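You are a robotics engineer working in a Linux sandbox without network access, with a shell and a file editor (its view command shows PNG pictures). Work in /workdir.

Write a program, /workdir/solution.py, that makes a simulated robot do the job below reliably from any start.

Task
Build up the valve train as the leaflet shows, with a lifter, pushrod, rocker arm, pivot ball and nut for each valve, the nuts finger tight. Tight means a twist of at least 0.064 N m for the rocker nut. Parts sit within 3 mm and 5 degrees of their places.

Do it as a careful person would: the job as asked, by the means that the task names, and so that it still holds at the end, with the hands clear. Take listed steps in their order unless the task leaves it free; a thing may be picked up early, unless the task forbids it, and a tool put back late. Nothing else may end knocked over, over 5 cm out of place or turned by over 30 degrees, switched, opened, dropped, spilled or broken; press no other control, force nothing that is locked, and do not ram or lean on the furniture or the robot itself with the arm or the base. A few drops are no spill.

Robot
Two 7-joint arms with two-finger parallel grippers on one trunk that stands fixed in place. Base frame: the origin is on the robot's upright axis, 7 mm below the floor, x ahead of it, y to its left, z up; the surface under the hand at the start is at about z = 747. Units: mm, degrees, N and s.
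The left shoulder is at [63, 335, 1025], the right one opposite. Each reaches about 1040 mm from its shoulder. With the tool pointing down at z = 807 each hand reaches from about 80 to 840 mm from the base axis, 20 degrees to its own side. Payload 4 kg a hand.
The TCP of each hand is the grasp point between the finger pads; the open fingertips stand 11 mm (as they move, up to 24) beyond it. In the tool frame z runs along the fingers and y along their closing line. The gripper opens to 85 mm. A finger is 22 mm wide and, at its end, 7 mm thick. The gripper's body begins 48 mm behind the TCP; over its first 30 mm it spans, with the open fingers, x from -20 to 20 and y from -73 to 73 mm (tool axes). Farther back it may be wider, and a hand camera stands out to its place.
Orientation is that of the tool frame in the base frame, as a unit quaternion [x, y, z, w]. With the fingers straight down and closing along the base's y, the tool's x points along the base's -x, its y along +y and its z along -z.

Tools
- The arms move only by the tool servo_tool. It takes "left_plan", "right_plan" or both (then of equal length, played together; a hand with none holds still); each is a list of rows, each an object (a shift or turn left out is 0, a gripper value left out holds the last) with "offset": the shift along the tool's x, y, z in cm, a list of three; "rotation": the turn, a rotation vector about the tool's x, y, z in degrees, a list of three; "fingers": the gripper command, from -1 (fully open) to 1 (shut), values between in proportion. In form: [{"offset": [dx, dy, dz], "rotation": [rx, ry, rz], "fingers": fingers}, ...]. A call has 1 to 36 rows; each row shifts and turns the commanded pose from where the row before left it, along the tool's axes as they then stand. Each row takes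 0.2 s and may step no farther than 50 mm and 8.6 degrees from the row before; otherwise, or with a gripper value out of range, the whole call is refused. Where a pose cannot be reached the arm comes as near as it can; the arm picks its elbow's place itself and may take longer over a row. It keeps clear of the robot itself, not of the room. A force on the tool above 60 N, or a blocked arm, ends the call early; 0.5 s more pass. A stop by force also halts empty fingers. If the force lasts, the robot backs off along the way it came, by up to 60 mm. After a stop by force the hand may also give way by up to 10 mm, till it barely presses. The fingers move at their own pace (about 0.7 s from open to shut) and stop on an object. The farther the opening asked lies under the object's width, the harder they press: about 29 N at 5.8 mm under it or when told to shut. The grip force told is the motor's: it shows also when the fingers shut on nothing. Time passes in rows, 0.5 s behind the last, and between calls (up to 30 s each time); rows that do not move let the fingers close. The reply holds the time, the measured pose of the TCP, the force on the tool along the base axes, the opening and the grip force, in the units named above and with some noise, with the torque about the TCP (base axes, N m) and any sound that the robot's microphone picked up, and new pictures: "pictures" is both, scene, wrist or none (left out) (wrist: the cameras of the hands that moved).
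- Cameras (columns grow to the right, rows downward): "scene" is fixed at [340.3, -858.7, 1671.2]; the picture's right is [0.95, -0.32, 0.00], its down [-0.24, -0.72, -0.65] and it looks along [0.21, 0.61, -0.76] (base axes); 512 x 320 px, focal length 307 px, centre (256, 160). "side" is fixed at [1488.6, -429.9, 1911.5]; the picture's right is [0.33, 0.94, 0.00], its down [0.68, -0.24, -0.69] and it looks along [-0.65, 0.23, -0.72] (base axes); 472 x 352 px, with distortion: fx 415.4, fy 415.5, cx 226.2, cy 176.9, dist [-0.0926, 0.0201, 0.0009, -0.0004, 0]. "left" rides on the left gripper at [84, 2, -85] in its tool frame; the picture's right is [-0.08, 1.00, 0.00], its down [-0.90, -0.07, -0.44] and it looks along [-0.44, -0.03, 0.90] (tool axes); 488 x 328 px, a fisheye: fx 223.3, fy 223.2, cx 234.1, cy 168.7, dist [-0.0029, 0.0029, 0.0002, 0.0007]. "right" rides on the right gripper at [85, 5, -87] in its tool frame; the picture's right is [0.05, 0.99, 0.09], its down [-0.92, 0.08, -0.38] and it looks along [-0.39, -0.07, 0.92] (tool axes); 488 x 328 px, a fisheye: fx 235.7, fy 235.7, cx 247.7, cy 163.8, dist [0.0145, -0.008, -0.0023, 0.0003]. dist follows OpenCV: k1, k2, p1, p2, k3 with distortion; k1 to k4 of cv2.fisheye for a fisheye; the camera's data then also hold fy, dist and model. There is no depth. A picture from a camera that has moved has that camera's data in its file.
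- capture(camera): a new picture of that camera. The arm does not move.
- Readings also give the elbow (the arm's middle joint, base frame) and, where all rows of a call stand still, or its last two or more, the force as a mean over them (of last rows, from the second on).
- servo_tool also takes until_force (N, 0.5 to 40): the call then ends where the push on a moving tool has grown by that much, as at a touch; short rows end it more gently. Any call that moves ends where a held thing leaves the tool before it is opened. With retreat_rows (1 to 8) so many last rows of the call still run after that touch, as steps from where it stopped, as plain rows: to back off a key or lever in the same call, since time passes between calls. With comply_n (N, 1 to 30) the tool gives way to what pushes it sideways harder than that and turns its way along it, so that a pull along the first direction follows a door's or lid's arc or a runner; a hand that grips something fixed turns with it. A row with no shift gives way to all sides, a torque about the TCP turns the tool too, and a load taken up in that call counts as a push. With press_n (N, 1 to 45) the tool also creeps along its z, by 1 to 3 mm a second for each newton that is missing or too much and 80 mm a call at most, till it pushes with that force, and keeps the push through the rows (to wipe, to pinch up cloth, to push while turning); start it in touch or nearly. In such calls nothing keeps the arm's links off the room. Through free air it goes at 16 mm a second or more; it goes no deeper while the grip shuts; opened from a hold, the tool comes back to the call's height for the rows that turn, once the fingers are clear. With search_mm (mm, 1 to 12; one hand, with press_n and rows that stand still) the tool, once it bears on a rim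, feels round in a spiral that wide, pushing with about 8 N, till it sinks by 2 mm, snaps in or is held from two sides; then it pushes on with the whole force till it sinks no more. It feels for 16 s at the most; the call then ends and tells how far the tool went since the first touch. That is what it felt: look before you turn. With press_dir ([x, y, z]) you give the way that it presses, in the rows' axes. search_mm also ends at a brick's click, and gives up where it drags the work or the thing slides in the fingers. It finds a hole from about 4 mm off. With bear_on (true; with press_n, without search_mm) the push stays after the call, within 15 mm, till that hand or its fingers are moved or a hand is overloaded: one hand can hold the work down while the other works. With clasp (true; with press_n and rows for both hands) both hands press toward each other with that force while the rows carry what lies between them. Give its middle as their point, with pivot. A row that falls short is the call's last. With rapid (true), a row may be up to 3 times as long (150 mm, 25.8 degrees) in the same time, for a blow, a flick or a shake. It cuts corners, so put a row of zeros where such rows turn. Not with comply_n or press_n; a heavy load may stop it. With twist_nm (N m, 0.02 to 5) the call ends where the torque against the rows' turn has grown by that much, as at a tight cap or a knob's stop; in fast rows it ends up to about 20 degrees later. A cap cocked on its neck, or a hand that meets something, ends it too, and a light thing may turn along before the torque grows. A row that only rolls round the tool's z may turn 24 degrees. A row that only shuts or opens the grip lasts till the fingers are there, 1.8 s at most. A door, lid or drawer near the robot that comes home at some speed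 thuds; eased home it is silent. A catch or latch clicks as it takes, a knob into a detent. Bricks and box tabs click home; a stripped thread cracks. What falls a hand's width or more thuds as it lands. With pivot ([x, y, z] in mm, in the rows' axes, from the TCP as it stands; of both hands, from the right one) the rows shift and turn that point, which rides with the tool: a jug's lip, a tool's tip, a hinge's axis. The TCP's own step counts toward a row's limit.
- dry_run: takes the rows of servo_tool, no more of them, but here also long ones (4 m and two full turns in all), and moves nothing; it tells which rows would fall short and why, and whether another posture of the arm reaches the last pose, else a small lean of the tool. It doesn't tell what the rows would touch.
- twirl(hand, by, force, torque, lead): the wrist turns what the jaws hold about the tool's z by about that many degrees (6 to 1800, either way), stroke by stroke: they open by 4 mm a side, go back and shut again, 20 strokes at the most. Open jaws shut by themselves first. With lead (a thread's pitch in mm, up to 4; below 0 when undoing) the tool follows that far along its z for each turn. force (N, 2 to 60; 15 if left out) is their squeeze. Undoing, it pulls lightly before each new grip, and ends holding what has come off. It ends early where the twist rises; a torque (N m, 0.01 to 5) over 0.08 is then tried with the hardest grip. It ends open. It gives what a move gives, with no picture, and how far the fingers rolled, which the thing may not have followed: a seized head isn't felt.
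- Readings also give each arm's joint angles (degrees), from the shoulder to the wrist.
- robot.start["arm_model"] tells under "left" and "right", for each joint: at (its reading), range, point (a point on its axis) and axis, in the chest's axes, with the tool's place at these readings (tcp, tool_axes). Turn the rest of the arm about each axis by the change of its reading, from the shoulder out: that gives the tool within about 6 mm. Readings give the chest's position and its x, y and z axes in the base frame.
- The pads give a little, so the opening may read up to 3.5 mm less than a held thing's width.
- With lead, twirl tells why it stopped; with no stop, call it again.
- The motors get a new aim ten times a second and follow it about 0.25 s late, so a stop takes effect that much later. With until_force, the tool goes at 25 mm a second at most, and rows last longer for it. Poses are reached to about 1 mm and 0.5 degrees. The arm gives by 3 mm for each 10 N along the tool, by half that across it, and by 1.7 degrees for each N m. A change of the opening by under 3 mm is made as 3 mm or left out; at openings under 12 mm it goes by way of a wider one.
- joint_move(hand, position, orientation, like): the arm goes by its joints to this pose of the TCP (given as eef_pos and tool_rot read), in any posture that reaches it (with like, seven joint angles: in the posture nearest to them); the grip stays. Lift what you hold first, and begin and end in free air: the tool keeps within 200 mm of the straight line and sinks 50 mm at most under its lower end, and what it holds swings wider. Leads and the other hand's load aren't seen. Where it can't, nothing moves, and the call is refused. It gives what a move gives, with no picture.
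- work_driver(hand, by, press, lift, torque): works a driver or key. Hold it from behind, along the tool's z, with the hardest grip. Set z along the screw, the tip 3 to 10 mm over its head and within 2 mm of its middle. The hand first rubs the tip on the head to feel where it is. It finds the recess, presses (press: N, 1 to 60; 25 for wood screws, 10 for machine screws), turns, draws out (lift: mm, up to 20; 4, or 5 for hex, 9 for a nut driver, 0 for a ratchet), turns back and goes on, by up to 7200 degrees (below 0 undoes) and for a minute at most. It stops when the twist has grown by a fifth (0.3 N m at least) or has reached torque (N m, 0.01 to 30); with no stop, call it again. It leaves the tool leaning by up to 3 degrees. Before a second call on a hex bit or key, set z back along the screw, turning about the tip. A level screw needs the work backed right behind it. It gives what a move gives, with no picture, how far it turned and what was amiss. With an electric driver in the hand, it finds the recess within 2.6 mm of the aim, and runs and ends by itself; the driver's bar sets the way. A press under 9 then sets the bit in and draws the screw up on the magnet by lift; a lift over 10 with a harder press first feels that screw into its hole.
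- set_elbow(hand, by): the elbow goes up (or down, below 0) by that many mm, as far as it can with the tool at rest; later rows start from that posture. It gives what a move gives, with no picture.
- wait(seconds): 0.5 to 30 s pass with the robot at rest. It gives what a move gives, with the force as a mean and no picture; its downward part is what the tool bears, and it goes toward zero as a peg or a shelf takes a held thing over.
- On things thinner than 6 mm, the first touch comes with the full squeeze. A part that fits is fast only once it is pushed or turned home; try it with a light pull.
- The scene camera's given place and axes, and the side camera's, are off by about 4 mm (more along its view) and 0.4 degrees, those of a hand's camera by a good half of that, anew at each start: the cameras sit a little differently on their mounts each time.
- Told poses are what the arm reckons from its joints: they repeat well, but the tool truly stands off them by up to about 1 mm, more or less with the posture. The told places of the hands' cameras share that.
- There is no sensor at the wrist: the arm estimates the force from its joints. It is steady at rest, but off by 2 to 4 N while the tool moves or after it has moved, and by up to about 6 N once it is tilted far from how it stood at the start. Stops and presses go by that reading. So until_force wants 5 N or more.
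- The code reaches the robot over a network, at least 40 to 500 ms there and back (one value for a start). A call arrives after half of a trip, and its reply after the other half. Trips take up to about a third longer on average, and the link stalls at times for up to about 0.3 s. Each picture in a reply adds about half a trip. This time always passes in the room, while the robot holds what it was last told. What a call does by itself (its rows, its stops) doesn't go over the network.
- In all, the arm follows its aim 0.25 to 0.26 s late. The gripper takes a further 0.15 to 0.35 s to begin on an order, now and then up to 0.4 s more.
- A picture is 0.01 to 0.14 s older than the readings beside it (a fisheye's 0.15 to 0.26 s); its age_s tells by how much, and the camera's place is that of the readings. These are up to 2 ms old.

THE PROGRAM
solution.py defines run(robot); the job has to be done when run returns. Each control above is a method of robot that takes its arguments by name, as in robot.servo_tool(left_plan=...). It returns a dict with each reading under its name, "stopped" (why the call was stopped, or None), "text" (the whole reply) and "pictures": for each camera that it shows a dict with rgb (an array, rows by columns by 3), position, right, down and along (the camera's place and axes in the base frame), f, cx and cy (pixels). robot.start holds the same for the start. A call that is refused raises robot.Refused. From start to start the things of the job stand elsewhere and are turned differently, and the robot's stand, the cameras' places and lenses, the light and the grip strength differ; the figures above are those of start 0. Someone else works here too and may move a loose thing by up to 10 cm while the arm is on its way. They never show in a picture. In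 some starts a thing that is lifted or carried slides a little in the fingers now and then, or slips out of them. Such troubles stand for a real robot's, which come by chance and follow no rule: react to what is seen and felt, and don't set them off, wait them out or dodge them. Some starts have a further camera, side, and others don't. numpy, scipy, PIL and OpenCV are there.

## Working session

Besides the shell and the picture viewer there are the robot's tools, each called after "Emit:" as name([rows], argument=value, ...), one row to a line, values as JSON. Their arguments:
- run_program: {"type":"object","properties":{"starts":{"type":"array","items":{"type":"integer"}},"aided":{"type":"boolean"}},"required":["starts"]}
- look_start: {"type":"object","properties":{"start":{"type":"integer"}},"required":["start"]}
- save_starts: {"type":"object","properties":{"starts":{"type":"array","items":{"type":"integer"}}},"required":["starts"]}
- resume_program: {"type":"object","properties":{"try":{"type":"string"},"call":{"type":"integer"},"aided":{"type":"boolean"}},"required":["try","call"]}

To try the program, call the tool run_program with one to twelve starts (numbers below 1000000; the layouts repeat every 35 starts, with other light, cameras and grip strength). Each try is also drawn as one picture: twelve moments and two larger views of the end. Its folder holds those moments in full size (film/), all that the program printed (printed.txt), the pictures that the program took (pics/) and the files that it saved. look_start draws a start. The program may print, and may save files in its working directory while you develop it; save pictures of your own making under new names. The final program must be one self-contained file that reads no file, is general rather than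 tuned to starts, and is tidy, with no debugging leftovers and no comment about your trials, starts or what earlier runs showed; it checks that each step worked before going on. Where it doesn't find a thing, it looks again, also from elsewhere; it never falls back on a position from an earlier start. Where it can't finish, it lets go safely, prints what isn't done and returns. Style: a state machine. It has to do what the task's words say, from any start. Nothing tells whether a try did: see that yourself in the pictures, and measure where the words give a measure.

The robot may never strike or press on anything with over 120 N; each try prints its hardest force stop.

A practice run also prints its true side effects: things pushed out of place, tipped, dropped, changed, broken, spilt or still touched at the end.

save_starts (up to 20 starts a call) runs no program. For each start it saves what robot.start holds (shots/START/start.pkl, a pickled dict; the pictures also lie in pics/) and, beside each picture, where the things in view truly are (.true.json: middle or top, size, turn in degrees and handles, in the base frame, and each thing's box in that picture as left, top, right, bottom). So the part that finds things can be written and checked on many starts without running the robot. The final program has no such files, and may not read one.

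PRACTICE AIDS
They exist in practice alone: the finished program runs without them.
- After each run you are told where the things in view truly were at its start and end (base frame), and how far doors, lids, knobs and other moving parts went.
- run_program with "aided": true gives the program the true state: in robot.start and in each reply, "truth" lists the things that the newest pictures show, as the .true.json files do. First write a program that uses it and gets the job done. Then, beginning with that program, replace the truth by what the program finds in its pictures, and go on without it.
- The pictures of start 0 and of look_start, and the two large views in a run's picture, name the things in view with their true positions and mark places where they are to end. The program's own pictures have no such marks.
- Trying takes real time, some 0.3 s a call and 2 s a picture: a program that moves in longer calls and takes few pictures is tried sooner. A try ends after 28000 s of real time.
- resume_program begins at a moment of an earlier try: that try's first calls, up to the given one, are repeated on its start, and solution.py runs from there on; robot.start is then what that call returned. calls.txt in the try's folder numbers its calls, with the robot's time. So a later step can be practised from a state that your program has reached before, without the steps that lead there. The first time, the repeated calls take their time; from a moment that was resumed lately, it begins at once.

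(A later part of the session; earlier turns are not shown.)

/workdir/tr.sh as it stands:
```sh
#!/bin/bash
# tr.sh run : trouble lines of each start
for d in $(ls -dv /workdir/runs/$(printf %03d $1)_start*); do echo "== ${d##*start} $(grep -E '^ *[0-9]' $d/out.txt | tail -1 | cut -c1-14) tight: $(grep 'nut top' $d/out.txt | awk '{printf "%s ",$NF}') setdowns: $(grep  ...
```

Emit:
run_program(starts=[105,106,108,109,110,111,112,113,114,115,116,129], aided=true)

```text
start 105: the program ran to its end; ended at 2972 s after 1164 calls; force stops 0; side effects: none; picture: runs/045_start105/film.png
truly, at the start (base frame, mm): hydraulic lifter middle [613.0, 186.0, 782.0], turned -143.0 degrees; pushrod middle [677.0, 194.0, 827.0], turned -115.0 degrees; pressed rocker arm middle [465.0, -450.0, 757.0], turned -131.0 degrees; pivot ball middle [438.0, -352.0, 753.0], turned 163.0 degrees; hydraulic lifter middle [486.0, -66.0, 772.0], turned -49.0 degrees; pushrod middle [656.0, 149.0, 827.0], turned -115.0 degrees; pressed rocker arm middle [425.0, -227.0, 756.0], turned -39.0 degrees; pivot ball middle [481.0, -587.0, 753.0], turned -159.0 degrees; hydraulic lifter middle [681.0, 291.0, 772.0], turned 44.0 degrees; pushrod middle [635.0, 104.0, 827.0], turned -115.0 degrees; pressed rocker arm middle [622.0, -609.0, 756.0], turned -109.0 degrees; pivot ball middle [705.0, -620.0, 753.0], turned 98.0 degrees; hydraulic lifter middle [546.0, 312.0, 772.0], turned -84.0 degrees; pushrod middle [614.0, 59.0, 827.0], turned -115.0 degrees; pressed rocker arm middle [835.0, -436.0, 756.0], turned -11.0 degrees; pivot ball middle [805.0, -181.0, 753.0], turned -176.0 degrees
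truly, at the end (base frame, mm): hydraulic lifter middle [560.0, -192.0, 800.0], turned -62.0 degrees; pushrod middle [573.0, -82.0, 885.0], turned -71.0 degrees; pressed rocker arm middle [626.0, -190.0, 953.0], turned -88.0 degrees; pivot ball middle [622.0, -242.0, 952.0], turned 120.0 degrees; hydraulic lifter middle [562.0, -244.0, 800.0], turned -89.0 degrees; pushrod middle [576.0, -134.0, 885.0], turned -74.0 degrees; pressed rocker arm middle [621.0, -81.0, 953.0], turned -88.0 degrees; pivot ball middle [617.0, -133.0, 953.0], turned 165.0 degrees; hydraulic lifter middle [555.0, -83.0, 800.0], turned 154.0 degrees; pushrod middle [580.0, -244.0, 885.0], turned 21.0 degrees; pressed rocker arm middle [626.0, -242.0, 953.0], turned -87.0 degrees; pivot ball middle [615.0, -80.0, 953.0], turned 116.0 degrees; hydraulic lifter middle [558.0, -135.0, 800.0], turned -44.0 degrees; pushrod middle [578.0, -192.0, 885.0], turned -132.0 degrees; pressed rocker arm middle [623.0, -132.0, 953.0], turned -88.0 degrees; pivot ball middle [619.0, -191.0, 952.0], turned 152.0 degrees

start 106: the program ran to its end; ended at 2639 s after 1000 calls; force stops 0; side effects: none; picture: runs/045_start106/film.png
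truly, at the start (base frame, mm): hydraulic lifter middle [359.0, 43.0, 763.0], turned -109.0 degrees; pushrod middle [459.0, 307.0, 817.0], turned -84.0 degrees; pressed rocker arm middle [604.0, -505.0, 748.0], turned -163.0 degrees; hydraulic lifter middle [588.0, -12.0, 763.0], turned 50.0 degrees; pushrod middle [464.0, 258.0, 817.0], turned -84.0 degrees; pressed rocker arm middle [458.0, -546.0, 748.0], turned -23.0 degrees; pivot ball middle [276.0, -375.0, 744.0], turned -15.0 degrees; hydraulic lifter middle [562.0, 260.0, 763.0], turned -176.0 degrees; pushrod middle [469.0, 210.0, 817.0], turned -84.0 degrees; pressed rocker arm middle [254.0, -227.0, 748.0], turned -169.0 degrees; pivot ball middle [344.0, -205.0, 744.0], turned -101.0 degrees; hydraulic lifter middle [532.0, 192.0, 763.0], turned -70.0 degrees; pushrod middle [474.0, 161.0, 817.0], turned -84.0 degrees; pressed rocker arm middle [471.0, -256.0, 755.0], turned 81.0 degrees; pivot ball middle [397.0, -235.0, 752.0], turned -158.0 degrees; rocker nut middle [276.0, -555.0, 747.0], turned 116.0 degrees
truly, at the end (base frame, mm): hydraulic lifter middle [411.0, -79.0, 791.0], turned 146.0 degrees; pushrod middle [426.0, -188.0, 874.0], turned -13.0 degrees; pressed rocker arm middle [475.0, -138.0, 942.0], turned -91.0 degrees; pivot ball middle [470.0, -81.0, 941.0], turned -136.0 degrees; hydraulic lifter middle [413.0, -29.0, 791.0], turned -133.0 degrees; pushrod middle [430.0, -29.0, 874.0], turned -90.0 degrees; pressed rocker arm middle [474.0, -189.0, 942.0], turned -92.0 degrees; pivot ball middle [467.0, -189.0, 941.0], turned 102.0 degrees; hydraulic lifter middle [409.0, -188.0, 791.0], turned 126.0 degrees; pushrod middle [429.0, -80.0, 874.0], turned -95.0 degrees; pressed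 rocker arm middle [477.0, -30.0, 942.0], turned -92.0 degrees; pivot ball middle [469.0, -138.0, 941.0], turned -74.0 degrees; hydraulic lifter middle [410.0, -137.0, 791.0], turned 56.0 degrees; pushrod middle [427.0, -137.0, 874.0], turned -89.0 degrees; pressed rocker arm middle [476.0, -81.0, 942.0], turned -90.0 degrees; rocker nut middle [471.0, -30.0, 959.0], turned -112.0 degrees

start 108: the program ran to its end; ended at 3243 s after 1140 calls; force stops 0; side effects: none; picture: runs/045_start108/film.png
truly, at the start (base frame, mm): hydraulic lifter middle [372.0, 99.0, 765.0], turned -160.0 degrees; pushrod middle [448.0, 205.0, 807.0], turned -73.0 degrees; pressed rocker arm middle [707.0, -284.0, 740.0], turned 84.0 degrees; pivot ball middle [332.0, -218.0, 737.0], turned -116.0 degrees; hydraulic lifter middle [467.0, -26.0, 763.0], turned -175.0 degrees; pushrod middle [462.0, 160.0, 807.0], turned -73.0 degrees; pressed rocker arm middle [381.0, -276.0, 740.0], turned -22.0 degrees; pivot ball middle [362.0, -156.0, 737.0], turned -58.0 degrees; hydraulic lifter middle [376.0, -39.0, 755.0], turned -36.0 degrees; pushrod middle [476.0, 115.0, 807.0], turned -73.0 degrees; pressed rocker arm middle [420.0, -169.0, 743.0], turned 13.0 degrees; pivot ball middle [477.0, -524.0, 746.0], turned -147.0 degrees; hydraulic lifter middle [675.0, -49.0, 755.0], turned 39.0 degrees; pushrod middle [489.0, 71.0, 807.0], turned -73.0 degrees; pressed rocker arm middle [333.0, -447.0, 746.0], turned 108.0 degrees; pivot ball middle [647.0, -194.0, 737.0], turned 116.0 degrees
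truly, at the end (base frame, mm): hydraulic lifter middle [465.0, -226.0, 782.0], turned 73.0 degrees; pushrod middle [497.0, -77.0, 861.0], turned -95.0 degrees; pressed rocker arm middle [541.0, -81.0, 926.0], turned -96.0 degrees; pivot ball middle [536.0, -81.0, 925.0], turned 64.0 degrees; hydraulic lifter middle [475.0, -124.0, 782.0], turned -130.0 degrees; pushrod middle [492.0, -126.0, 862.0], turned -96.0 degrees; pressed rocker arm middle [524.0, -232.0, 926.0], turned -96.0 degrees; pivot ball middle [531.0, -130.0, 925.0], turned -107.0 degrees; hydraulic lifter middle [480.0, -76.0, 782.0], turned -170.0 degrees; pushrod middle [487.0, -179.0, 862.0], turned -94.0 degrees; pressed rocker arm middle [537.0, -131.0, 926.0], turned -95.0 degrees; pivot ball middle [520.0, -233.0, 925.0], turned -166.0 degrees; hydraulic lifter middle [470.0, -178.0, 782.0], turned 119.0 degrees; pushrod middle [481.0, -228.0, 861.0], turned -94.0 degrees; pressed rocker arm middle [531.0, -184.0, 926.0], turned -96.0 degrees; pivot ball middle [525.0, -183.0, 925.0], turned 143.0 degrees

start 109: the program ran to its end; ended at 2325 s after 771 calls; force stops 0; side effects: none; picture: runs/045_start109/film.png
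truly, at the start (base frame, mm): hydraulic lifter middle [568.0, 161.0, 773.0], turned 117.0 degrees; pushrod middle [477.0, 324.0, 829.0], turned -95.0 degrees; pressed rocker arm middle [644.0, -316.0, 756.0], turned -38.0 degrees; pivot ball middle [355.0, -267.0, 763.0], turned -15.0 degrees; hydraulic lifter middle [517.0, 231.0, 773.0], turned -21.0 degrees; pushrod middle [473.0, 273.0, 829.0], turned -95.0 degrees; pressed rocker arm middle [362.0, -409.0, 767.0], turned -59.0 degrees; pivot ball middle [590.0, -143.0, 753.0], turned 34.0 degrees; hydraulic lifter middle [281.0, -84.0, 773.0], turned -22.0 degrees; pushrod middle [469.0, 221.0, 829.0], turned -95.0 degrees; pressed rocker arm middle [462.0, -507.0, 756.0], turned 98.0 degrees; pivot ball middle [326.0, -146.0, 753.0], turned 7.0 degrees; hydraulic lifter middle [248.0, 122.0, 773.0], turned 11.0 degrees; pushrod middle [464.0, 170.0, 829.0], turned -95.0 degrees; pressed rocker arm middle [280.0, -318.0, 756.0], turned -101.0 degrees; pivot ball middle [569.0, -403.0, 763.0], turned -3.0 degrees
truly, at the end (base frame, mm): hydraulic lifter middle [407.0, -90.0, 802.0], turned 175.0 degrees; pushrod middle [425.0, -89.0, 889.0], turned 108.0 degrees; pressed rocker arm middle [473.0, -28.0, 960.0], turned -89.0 degrees; pivot ball middle [468.0, -88.0, 959.0], turned 29.0 degrees; hydraulic lifter middle [408.0, -143.0, 802.0], turned 126.0 degrees; pushrod middle [427.0, -143.0, 889.0], turned 73.0 degrees; pressed rocker arm middle [476.0, -141.0, 960.0], turned -88.0 degrees; hydraulic lifter middle [403.0, 23.0, 802.0], turned -48.0 degrees; pushrod middle [424.0, -30.0, 889.0], turned 91.0 degrees; pressed rocker arm middle [470.0, 26.0, 960.0], turned -89.0 degrees; pivot ball middle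 [467.0, -28.0, 959.0], turned 51.0 degrees; hydraulic lifter middle [405.0, -31.0, 802.0], turned -146.0 degrees; pushrod middle [422.0, 24.0, 889.0], turned 115.0 degrees; pressed rocker arm middle [474.0, -88.0, 960.0], turned -88.0 degrees; pivot ball middle [471.0, -141.0, 959.0], turned -22.0 degrees; rocker nut middle [465.0, 25.0, 978.0], turned -82.0 degrees

start 110: the program ran to its end; ended at 2561 s after 835 calls; force stops 0; side effects: none; picture: runs/045_start110/film.png
truly, at the start (base frame, mm): hydraulic lifter middle [586.0, 396.0, 757.0], turned 63.0 degrees; pushrod middle [547.0, 300.0, 815.0], turned -82.0 degrees; pressed rocker arm middle [498.0, -403.0, 750.0], turned -61.0 degrees; pivot ball middle [680.0, -410.0, 736.0], turned 164.0 degrees; hydraulic lifter middle [669.0, 205.0, 757.0], turned 31.0 degrees; pushrod middle [554.0, 247.0, 815.0], turned -82.0 degrees; pressed rocker arm middle [571.0, -415.0, 750.0], turned 167.0 degrees; pivot ball middle [492.0, -214.0, 745.0], turned 179.0 degrees; hydraulic lifter middle [397.0, -24.0, 757.0], turned 29.0 degrees; pushrod middle [562.0, 194.0, 815.0], turned -82.0 degrees; pressed rocker arm middle [549.0, -574.0, 740.0], turned -136.0 degrees; pivot ball middle [399.0, -306.0, 747.0], turned -175.0 degrees; hydraulic lifter middle [398.0, 125.0, 757.0], turned -14.0 degrees; pushrod middle [570.0, 141.0, 815.0], turned -82.0 degrees; pressed rocker arm middle [414.0, -131.0, 740.0], turned -1.0 degrees; pivot ball middle [382.0, -358.0, 747.0], turned 128.0 degrees
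truly, at the end (base frame, mm):

start 111: the program ran to its end; ended at 2669 s after 1034 calls; force stops 0; side effects: none; picture: runs/045_start111/film.png
truly, at the start (base frame, mm): hydraulic lifter middle [574.0, 667.0, 765.0], turned 79.0 degrees; pushrod middle [502.0, 633.0, 823.0], turned -82.0 degrees; pressed rocker arm middle [331.0, 186.0, 748.0], turned -159.0 degrees; pivot ball middle [543.0, 83.0, 744.0], turned -83.0 degrees; hydraulic lifter middle [336.0, 304.0, 765.0], turned -127.0 degrees; pushrod middle [509.0, 581.0, 823.0], turned -82.0 degrees; pressed rocker arm middle [687.0, -26.0, 748.0], turned 123.0 degrees; pivot ball middle [356.0, -190.0, 744.0], turned 84.0 degrees; hydraulic lifter middle [456.0, 384.0, 773.0], turned 76.0 degrees; pushrod middle [515.0, 528.0, 823.0], turned -82.0 degrees; pressed rocker arm middle [528.0, -199.0, 748.0], turned 55.0 degrees; pivot ball middle [688.0, 264.0, 744.0], turned -90.0 degrees; hydraulic lifter middle [296.0, 656.0, 765.0], turned -95.0 degrees; pushrod middle [522.0, 476.0, 823.0], turned -82.0 degrees; pressed rocker arm middle [413.0, 122.0, 755.0], turned -123.0 degrees; pivot ball middle [675.0, 190.0, 744.0], turned -130.0 degrees
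truly, at the end (base frame, mm): hydraulic lifter middle [452.0, 167.0, 794.0], turned -173.0 degrees; pushrod middle [457.0, 340.0, 885.0], turned -37.0 degrees; pressed rocker arm middle [515.0, 227.0, 957.0], turned -86.0 degrees; pivot ball middle [501.0, 343.0, 957.0], turned 11.0 degrees; hydraulic lifter middle [443.0, 283.0, 794.0], turned 25.0 degrees; pushrod middle [471.0, 168.0, 884.0], turned 95.0 degrees; pressed rocker arm middle [506.0, 343.0, 957.0], turned -86.0 degrees; pivot ball middle [510.0, 227.0, 956.0], turned 114.0 degrees; hydraulic lifter middle [438.0, 338.0, 794.0], turned 87.0 degrees; pushrod middle [466.0, 224.0, 884.0], turned 129.0 degrees; pressed rocker arm middle [521.0, 172.0, 957.0], turned -85.0 degrees; pivot ball middle [515.0, 172.0, 956.0], turned -18.0 degrees; hydraulic lifter middle [447.0, 222.0, 794.0], turned 48.0 degrees; pushrod middle [461.0, 285.0, 885.0], turned -90.0 degrees; pressed rocker arm middle [511.0, 289.0, 957.0], turned -85.0 degrees; pivot ball middle [506.0, 288.0, 957.0], turned -105.0 degrees

start 112: the program ran to its end; ended at 3894 s after 1735 calls; force stops 0; side effects: none; picture: runs/045_start112/film.png
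truly, at the start (base frame, mm): hydraulic lifter middle [567.0, -16.0, 785.0], turned -132.0 degrees; pushrod middle [696.0, 206.0, 835.0], turned -92.0 degrees; pressed rocker arm middle [815.0, -302.0, 759.0], turned -31.0 degrees; pivot ball middle [402.0, -284.0, 756.0], turned -133.0 degrees; hydraulic lifter middle [493.0, -47.0, 761.0], turned -99.0 degrees; pushrod middle [694.0, 153.0, 835.0], turned -92.0 degrees; pressed rocker arm middle [421.0, -474.0, 765.0], turned -134.0 degrees; pivot ball middle [464.0, -411.0, 766.0], turned 80.0 degrees; hydraulic lifter middle [714.0, 177.0, 787.0], turned -11.0 degrees; pushrod middle [691.0, 100.0, 835.0], turned -92.0 degrees; pressed rocker arm middle [500.0, -644.0, 759.0], turned -148.0 degrees; pivot ball middle [655.0, -466.0, 766.0], turned -74.0 degrees; hydraulic lifter middle [486.0, 111.0, 776.0], turned 50.0 degrees; pushrod middle [689.0, 47.0, 835.0], turned -92.0 degrees; pressed rocker arm middle [658.0, -565.0, 770.0], turned -175.0 degrees; pivot ball middle [477.0, -155.0, 756.0], turned -111.0 degrees
truly, at the end (base frame, mm): hydraulic lifter middle [569.0, -72.0, 806.0], turned -2.0 degrees; pushrod middle [588.0, -74.0, 896.0], turned 8.0 degrees; pressed rocker arm middle [630.0, -135.0, 969.0], turned -97.0 degrees; pivot ball middle [402.0, -284.0, 756.0], turned -133.0 degrees; hydraulic lifter middle [562.0, -127.0, 806.0], turned 134.0 degrees; pushrod middle [567.0, -244.0, 897.0], turned -62.0 degrees; pressed rocker arm middle [623.0, -196.0, 969.0], turned -97.0 degrees; pivot ball middle [464.0, -411.0, 766.0], turned 80.0 degrees; hydraulic lifter middle [548.0, -242.0, 806.0], turned 26.0 degrees; pushrod middle [574.0, -190.0, 896.0], turned -98.0 degrees; pressed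 rocker arm middle [617.0, -251.0, 969.0], turned -97.0 degrees; pivot ball middle [655.0, -466.0, 766.0], turned -74.0 degrees; hydraulic lifter middle [554.0, -188.0, 806.0], turned -146.0 degrees; pushrod middle [581.0, -129.0, 897.0], turned -90.0 degrees; pressed rocker arm middle [722.0, -548.0, 764.0], turned -112.0 degrees; pivot ball middle [471.0, -153.0, 756.0], turned -114.0 degrees

start 113: the program ran to its end; ended at 2672 s after 791 calls; force stops 0; side effects: none; picture: runs/045_start113/film.png
truly, at the start (base frame, mm): hydraulic lifter middle [573.0, 188.0, 758.0], turned -48.0 degrees; pushrod middle [489.0, 178.0, 815.0], turned -76.0 degrees; pressed rocker arm middle [493.0, -372.0, 752.0], turned 150.0 degrees; pivot ball middle [585.0, -263.0, 747.0], turned -73.0 degrees; hydraulic lifter middle [354.0, -141.0, 758.0], turned 93.0 degrees; pushrod middle [491.0, 126.0, 815.0], turned -78.0 degrees; pressed rocker arm middle [327.0, -577.0, 742.0], turned 29.0 degrees; pivot ball middle [554.0, -456.0, 749.0], turned -6.0 degrees; hydraulic lifter middle [311.0, -67.0, 758.0], turned 5.0 degrees; pushrod middle [515.0, 79.0, 815.0], turned -76.0 degrees; pressed rocker arm middle [325.0, -444.0, 743.0], turned -105.0 degrees; pivot ball middle [291.0, -363.0, 738.0], turned -135.0 degrees; hydraulic lifter middle [303.0, -144.0, 758.0], turned -163.0 degrees; pushrod middle [528.0, 29.0, 815.0], turned -76.0 degrees; pressed rocker arm middle [641.0, -330.0, 742.0], turned 5.0 degrees; pivot ball middle [351.0, -652.0, 738.0], turned -119.0 degrees
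truly, at the end (base frame, mm): hydraulic lifter middle [436.0, -273.0, 787.0], turned 54.0 degrees; pushrod middle [455.0, -274.0, 874.0], turned -121.0 degrees; pressed rocker arm middle [506.0, -222.0, 945.0], turned -92.0 degrees; hydraulic lifter middle [440.0, -160.0, 787.0], turned 123.0 degrees; pushrod middle [458.0, -160.0, 875.0], turned -94.0 degrees; pressed rocker arm middle [510.0, -109.0, 945.0], turned -92.0 degrees; pivot ball middle [500.0, -221.0, 944.0], turned -117.0 degrees; hydraulic lifter middle [441.0, -107.0, 787.0], turned -5.0 degrees; pushrod middle [456.0, -220.0, 875.0], turned -101.0 degrees; pressed rocker arm middle [502.0, -275.0, 945.0], turned -92.0 degrees; pivot ball middle [501.0, -162.0, 944.0], turned -138.0 degrees; hydraulic lifter middle [438.0, -220.0, 787.0], turned -155.0 degrees; pushrod middle [460.0, -108.0, 874.0], turned -107.0 degrees; pressed rocker arm middle [507.0, -162.0, 945.0], turned -92.0 degrees; pivot ball middle [497.0, -275.0, 944.0], turned 23.0 degrees; rocker nut middle [498.0, -275.0, 963.0], turned 156.0 degrees

start 114: the program ran to its end; ended at 3846 s after 1612 calls; force stops 0; side effects: none; picture: runs/045_start114/film.png
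truly, at the start (base frame, mm): hydraulic lifter middle [544.0, 417.0, 768.0], turned -90.0 degrees; pushrod middle [467.0, 357.0, 826.0], turned -90.0 degrees; pressed rocker arm middle [339.0, -133.0, 752.0], turned -48.0 degrees; pivot ball middle [461.0, -126.0, 757.0], turned 135.0 degrees; hydraulic lifter middle [362.0, 209.0, 779.0], turned -81.0 degrees; pushrod middle [467.0, 305.0, 826.0], turned -90.0 degrees; pressed rocker arm middle [344.0, 56.0, 755.0], turned 23.0 degrees; pivot ball middle [627.0, -219.0, 748.0], turned 33.0 degrees; hydraulic lifter middle [260.0, 254.0, 768.0], turned -92.0 degrees; pushrod middle [467.0, 253.0, 826.0], turned -90.0 degrees; pressed rocker arm middle [527.0, -141.0, 760.0], turned -82.0 degrees; pivot ball middle [326.0, -63.0, 748.0], turned 18.0 degrees; hydraulic lifter middle [553.0, 300.0, 768.0], turned -113.0 degrees; pushrod middle [466.0, 201.0, 826.0], turned -90.0 degrees; pressed rocker arm middle [383.0, -223.0, 762.0], turned -109.0 degrees; pivot ball middle [240.0, -144.0, 748.0], turned 83.0 degrees
truly, at the end (base frame, mm): hydraulic lifter middle [397.0, -70.0, 798.0], turned -30.0 degrees; pushrod middle [416.0, -70.0, 886.0], turned 86.0 degrees; pressed rocker arm middle [469.0, 96.0, 958.0], turned -91.0 degrees; pivot ball middle [461.0, -17.0, 957.0], turned 17.0 degrees; hydraulic lifter middle [401.0, 98.0, 798.0], turned -170.0 degrees; pushrod middle [417.0, -16.0, 886.0], turned 87.0 degrees; pressed rocker arm middle [469.0, 43.0, 958.0], turned -92.0 degrees; pivot ball middle [460.0, -72.0, 957.0], turned 64.0 degrees; hydraulic lifter middle [400.0, 44.0, 798.0], turned 120.0 degrees; pushrod middle [418.0, 44.0, 886.0], turned 88.0 degrees; pressed rocker arm middle [468.0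, -17.0, 958.0], turned -92.0 degrees; pivot ball middle [462.0, 43.0, 957.0], turned -159.0 degrees; hydraulic lifter middle [398.0, -16.0, 798.0], turned -39.0 degrees; pushrod middle [420.0, 98.0, 886.0], turned -96.0 degrees; pressed rocker arm middle [466.0, -71.0, 958.0], turned -91.0 degrees; pivot ball middle [87.0, -139.0, 55.0], turned -145.0 degrees

start 115: the program ran to its end; ended at 2800 s after 1062 calls; force stops 0; side effects: none; picture: runs/045_start115/film.png
truly, at the start (base frame, mm): hydraulic lifter middle [502.0, 454.0, 756.0], turned 89.0 degrees; pushrod middle [550.0, 333.0, 807.0], turned -74.0 degrees; pressed rocker arm middle [411.0, -421.0, 740.0], turned 104.0 degrees; pivot ball middle [742.0, -240.0, 737.0], turned 14.0 degrees; hydraulic lifter middle [674.0, 148.0, 756.0], turned -113.0 degrees; pushrod middle [563.0, 288.0, 807.0], turned -74.0 degrees; pressed rocker arm middle [424.0, -21.0, 740.0], turned 70.0 degrees; pivot ball middle [536.0, -444.0, 737.0], turned -129.0 degrees; hydraulic lifter middle [657.0, 377.0, 756.0], turned 140.0 degrees; pushrod middle [576.0, 243.0, 807.0], turned -74.0 degrees; pressed rocker arm middle [651.0, -464.0, 740.0], turned 151.0 degrees; pivot ball middle [633.0, -174.0, 747.0], turned 74.0 degrees; hydraulic lifter middle [681.0, 260.0, 756.0], turned 122.0 degrees; pushrod middle [589.0, 198.0, 807.0], turned -74.0 degrees; pressed rocker arm middle [674.0, -307.0, 750.0], turned -108.0 degrees; pivot ball middle [608.0, -351.0, 747.0], turned -4.0 degrees
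truly, at the end (base frame, mm): hydraulic lifter middle [524.0, -75.0, 782.0], turned -50.0 degrees; pushrod middle [537.0, 78.0, 862.0], turned 154.0 degrees; pressed rocker arm middle [583.0, 79.0, 927.0], turned -88.0 degrees; pivot ball middle [578.0, 30.0, 926.0], turned -21.0 degrees; hydraulic lifter middle [520.0, 77.0, 782.0], turned -26.0 degrees; pushrod middle [540.0, -26.0, 862.0], turned -88.0 degrees; pressed rocker arm middle [582.0, 30.0, 927.0], turned -89.0 degrees; pivot ball middle [581.0, -74.0, 926.0], turned 99.0 degrees; hydraulic lifter middle [523.0, -26.0, 782.0], turned -151.0 degrees; pushrod middle [538.0, 29.0, 862.0], turned -94.0 degrees; pressed rocker arm middle [585.0, -73.0, 927.0], turned -88.0 degrees; pivot ball middle [576.0, 79.0, 926.0], turned -31.0 degrees; hydraulic lifter middle [521.0, 28.0, 782.0], turned -14.0 degrees; pushrod middle [541.0, -75.0, 862.0], turned -110.0 degrees; pressed rocker arm middle [585.0, -24.0, 927.0], turned -88.0 degrees; pivot ball middle [579.0, -25.0, 926.0], turned 67.0 degrees

start 116: the program ran to its end; ended at 3783 s after 1163 calls; force stops 0; side effects: none; picture: runs/045_start116/film.png
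truly, at the start (base frame, mm): hydraulic lifter middle [339.0, 330.0, 769.0], turned -140.0 degrees; pushrod middle [509.0, 363.0, 827.0], turned -95.0 degrees; pressed rocker arm middle [632.0, -293.0, 752.0], turned -29.0 degrees; pivot ball middle [556.0, -276.0, 759.0], turned -94.0 degrees; hydraulic lifter middle [557.0, 255.0, 769.0], turned 65.0 degrees; pushrod middle [505.0, 311.0, 827.0], turned -95.0 degrees; pressed rocker arm middle [374.0, 23.0, 757.0], turned 172.0 degrees; pivot ball middle [338.0, -311.0, 759.0], turned 73.0 degrees; hydraulic lifter middle [435.0, 131.0, 778.0], turned -160.0 degrees; pushrod middle [500.0, 258.0, 827.0], turned -95.0 degrees; pressed rocker arm middle [363.0, -130.0, 756.0], turned 49.0 degrees; pivot ball middle [458.0, -177.0, 752.0], turned -9.0 degrees; hydraulic lifter middle [559.0, 213.0, 769.0], turned -176.0 degrees; pushrod middle [496.0, 206.0, 827.0], turned -95.0 degrees; pressed rocker arm middle [287.0, -230.0, 752.0], turned -19.0 degrees; pivot ball middle [393.0, -221.0, 759.0], turned -7.0 degrees
truly, at the end (base frame, mm): hydraulic lifter middle [421.0, -92.0, 799.0], turned -162.0 degrees; pushrod middle [440.0, -92.0, 889.0], turned 73.0 degrees; pressed rocker arm middle [491.0, -93.0, 961.0], turned -91.0 degrees; pivot ball middle [484.0, -93.0, 961.0], turned -159.0 degrees; hydraulic lifter middle [422.0, -37.0, 799.0], turned -43.0 degrees; pushrod middle [441.0, -38.0, 889.0], turned -111.0 degrees; pressed rocker arm middle [492.0, 78.0, 961.0], turned -91.0 degrees; pivot ball middle [486.0, 23.0, 961.0], turned -141.0 degrees; hydraulic lifter middle [423.0, 24.0, 799.0], turned -54.0 degrees; pushrod middle [442.0, 23.0, 889.0], turned -106.0 degrees; pressed rocker arm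 middle [492.0, 24.0, 961.0], turned -91.0 degrees; pivot ball middle [487.0, 78.0, 961.0], turned 18.0 degrees; hydraulic lifter middle [424.0, 79.0, 799.0], turned -80.0 degrees; pushrod middle [443.0, 79.0, 889.0], turned -103.0 degrees; pressed rocker arm middle [491.0, -38.0, 961.0], turned -91.0 degrees; pivot ball middle [485.0, -38.0, 961.0], turned 55.0 degrees

start 129: the program ran to its end; ended at 2587 s after 864 calls; force stops 0; side effects: none; picture: runs/045_start129/film.png
truly, at the start (base frame, mm): hydraulic lifter middle [342.0, 0.0, 764.0], turned -172.0 degrees; pushrod middle [605.0, 152.0, 817.0], turned -87.0 degrees; pressed rocker arm middle [685.0, -374.0, 748.0], turned 61.0 degrees; pivot ball middle [294.0, -288.0, 745.0], turned -12.0 degrees; hydraulic lifter middle [413.0, 183.0, 764.0], turned 179.0 degrees; pushrod middle [608.0, 104.0, 817.0], turned -87.0 degrees; pressed rocker arm middle [550.0, -326.0, 756.0], turned -71.0 degrees; pivot ball middle [375.0, -309.0, 745.0], turned 110.0 degrees; hydraulic lifter middle [581.0, 22.0, 773.0], turned 46.0 degrees; pushrod middle [611.0, 55.0, 817.0], turned -87.0 degrees; pressed rocker arm middle [322.0, -382.0, 748.0], turned 113.0 degrees; pivot ball middle [364.0, -228.0, 745.0], turned -161.0 degrees; hydraulic lifter middle [331.0, 67.0, 764.0], turned -108.0 degrees; pushrod middle [614.0, 7.0, 817.0], turned -87.0 degrees; pressed rocker arm middle [336.0, -597.0, 748.0], turned 7.0 degrees; pivot ball middle [697.0, -597.0, 745.0], turned -134.0 degrees
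truly, at the end (base frame, mm): hydraulic lifter middle [457.0, -270.0, 791.0], turned 22.0 degrees; pushrod middle [465.0, -111.0, 874.0], turned 126.0 degrees; pressed rocker arm middle [513.0, -159.0, 940.0], turned -87.0 degrees; pivot ball middle [512.0, -216.0, 940.0], turned -21.0 degrees; hydraulic lifter middle [453.0, -219.0, 791.0], turned 19.0 degrees; pushrod middle [468.0, -162.0, 874.0], turned 113.0 degrees; pressed rocker arm middle [519.0, -216.0, 940.0], turned -86.0 degrees; pivot ball middle [514.0, -267.0, 940.0], turned 138.0 degrees; hydraulic lifter middle [448.0, -113.0, 791.0], turned 38.0 degrees; pushrod middle [471.0, -218.0, 874.0], turned -113.0 degrees; pressed rocker arm middle [511.0, -108.0, 940.0], turned -87.0 degrees; pivot ball middle [509.0, -160.0, 940.0], turned -101.0 degrees; hydraulic lifter middle [450.0, -163.0, 791.0], turned 104.0 degrees; pushrod middle [474.0, -268.0, 874.0], turned -93.0 degrees; pressed rocker arm middle [520.0, -266.0, 940.0], turned -87.0 degrees; pivot ball middle [506.0, -109.0, 940.0], turned -76.0 degrees
```

```bash
cd /workdir && python ok.py 45; ./tr.sh 45 130 | head -100
```

```text
105 worst 1.1 OK slips 296:[-52 141 253] 765:[  71 -447   73]
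106 worst 1.9 OK slips 203:[ 55 228 213] 807:[ 106 -285  155]
108 worst 1.4 OK slips 146:[-57  28 121] 454:[-156 -299   77] 706:[-210 -182   75]
109 worst 1.1 OK slips
110 worst 1.7 OK slips
111 worst 1.7 OK slips 196:[-11 326 230] 331:[ 37 272 199]
112 worst 1.5 ['rocker arm3 unseen', 'pivot ball0 unseen', 'pivot ball1 unseen', 'pivot ball2 unseen', 'pivot ball3 unseen'] slips 369:[-74 146 154] 608:[  2 322 219] 888:[  84 -388  178] 985:[ 144 -368  104] 986:[ 144 -368  104]
113 worst 1.6 OK slips
114 worst 1.8 ['pivot ball3 unseen'] slips 679:[-217 -162   76]
115 worst 1.4 OK slips 202:[-91 -15 198] 432:[-113   29  189]
116 worst 1.6 OK slips 73:[-152  331  108] 366:[ 18 319 200] 466:[ 18 309 197]
129 worst 2.4 OK slips
== 105 1159 2961 208  tight: -0.7 -0.9 -0.6 -0.7  setdowns: 4
   287 FIT: the left hand fell short: stopped in row 4 (left hand): the held thing left the tool; the commanded pose is now the measured 
   395 PICK: the fingers stand 0 mm apart on a part 8 mm wide
   499 FIT: the pushrod does not show in the fingers as it was taken
   579 PICK: the rocker arm is no longer where it was
   764 FIT: the right hand fell short: stopped in row 2 (right hand): the held thing left the tool; the commanded pose is now the measure
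== 106  995 2628 129  tight: 0.0 0.0 -0.0 0.2  setdowns: 1
   200 FIT: the left hand fell short: stopped (left hand): the held thing left the tool; the commanded pose is now the measured one
   806 FIT: the right hand fell short: stopped in row 5 (right hand): the held thing left the tool; the commanded pose is now the measure
== 108 1135 3231 174  tight: -0.3 -0.3 -0.4 -0.2  setdowns: 1
   141 FIT: the left hand fell short: stopped in row 4 (left hand): the held thing left the tool; the commanded pose is now the measured 
   453 FIT: the right hand fell short: stopped in row 3 (right hand): the held thing left the tool; the commanded pose is now the measure
   704 FIT: the right hand fell short: stopped (right hand): the held thing left the tool; the commanded pose is now the measured one
== 109  766 2314  75  tight: -0.9 -0.9 -1.0 -0.8  setdowns: 0
== 110  829 2548 105  tight: -1.1 -0.9 -1.1 -0.9  setdowns: 1
== 111 1031 2662 164  tight: -0.8 -0.9 -0.9 -0.7  setdowns: 2
   194 FIT: the left hand fell short: stopped (left hand): the held thing left the tool; the commanded pose is now the measured one
   330 PICK: the left hand fell short: stopped in row 5 (left hand): the held thing left the tool; the commanded pose is now the measured
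   966 PICK: the nut is no longer where it was
== 112 1732 3886 637  tight:  setdowns: 3
   71 PICK: the lifter is no longer where it was
   86 PICK: the lifter is no longer where it was
   101 PICK: the lifter is no longer where it was
   116 PICK: the lifter is no longer where it was
   368 FIT: the left hand fell short: stopped in row 4 (left hand): the held thing left the tool; the commanded pose is now the measured 
   606 FIT: the left hand fell short: stopped (left hand): the held thing left the tool; the commanded pose is now the measured one
   887 FIT: the right hand fell short: stopped in row 6 (right hand): the held thing left the tool; the commanded pose is now the measure
   984 SET_DOWN: the right hand fell short: stopped in row 3 (right hand): the held thing left the tool; the commanded pose is now the me
   1152 INSPECT: no way to take the rocker arm
   1253 PICK: the fingers stand 0 mm apart on a part 19 mm wide
   1360 PICK: the fingers stand 0 mm apart on a part 19 mm wide
   1380 PICK: the fingers stand 0 mm apart on a part 21 mm wide
   1401 PICK: the fingers stand 0 mm apart on a part 19 mm wide
   1422 PICK: the fingers stand 0 mm apart on a part 19 mm wide
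   1540 PICK: the rocker arm is no longer where it was
   1552 PICK: the rocker arm is no longer where it was
   1606 PICK: the fingers stand 0 mm apart on a part 23 mm wide
   1729 PICK: the fingers stand 0 mm apart on a part 21 mm wide
   ND  1 x rocker arm not put on 4 x pivot ball not put on 4 x nut not put on 4 x rocker arm not seen square under a tight nut
== 113  786 2658 102  tight: -0.4 -0.4 -0.5 -0.6  setdowns: 1
== 114 1609 3836 417  tight:  setdowns: 0
   677 FIT: the left hand fell short: stopped (left hand): the held thing left the tool; the commanded pose is now the measured one
   805 PICK: the pivot ball is no longer where it was
   ND  1 x pivot ball not put on 4 x nut not put on 4 x rocker arm not seen square under a tight nut
== 115 1059 2793 155  tight: -0.3 -1.6 -1.6 -0.2  setdowns: 1
   199 FIT: the left hand fell short: stopped (left hand): the held thing left the tool; the commanded pose is now the measured one
   427 FIT: the left hand fell short: stopped (left hand): the held thing left the tool; the commanded pose is now the measured one
   519 PICK: the pushrod is no longer where it was
== 116 1157 3769 177  tight: -0.6 -0.5 -0.5 -0.1  setdowns: 1
   72 FIT: the left hand fell short: stopped in row 2 (left hand): the held thing left the tool; the commanded pose is now the measured 
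   365 PICK: the left hand fell short: stopped in row 5 (left hand): the held thing left the tool; the commanded pose is now the measured
   465 PICK: the right hand fell short: stopped in row 5 (right hand): the held thing left the tool; the commanded pose is now the measur
== 129  859 2575 107  tight: 0.4 0.2 0.2 0.3  setdowns: 2
```

```bash
cd /workdir && wc -l src/*.py && ls runs | tail -15
```

```text
   195 src/a_geometry.py
   109 src/b_shapes.py
   270 src/c_vision.py
   228 src/d_arm.py
   148 src/e_ground.py
   138 src/f_parts.py
   335 src/g_finding.py
   206 src/h_bench.py
   246 src/i_planning.py
   474 src/j_steps.py
   337 src/k_job.py
  2686 total
042_start94
043_start94
044_start94
045_start105
045_start106
045_start108
045_start109
045_start110
045_start111
045_start112
045_start113
045_start114
045_start115
045_start116
045_start129
```

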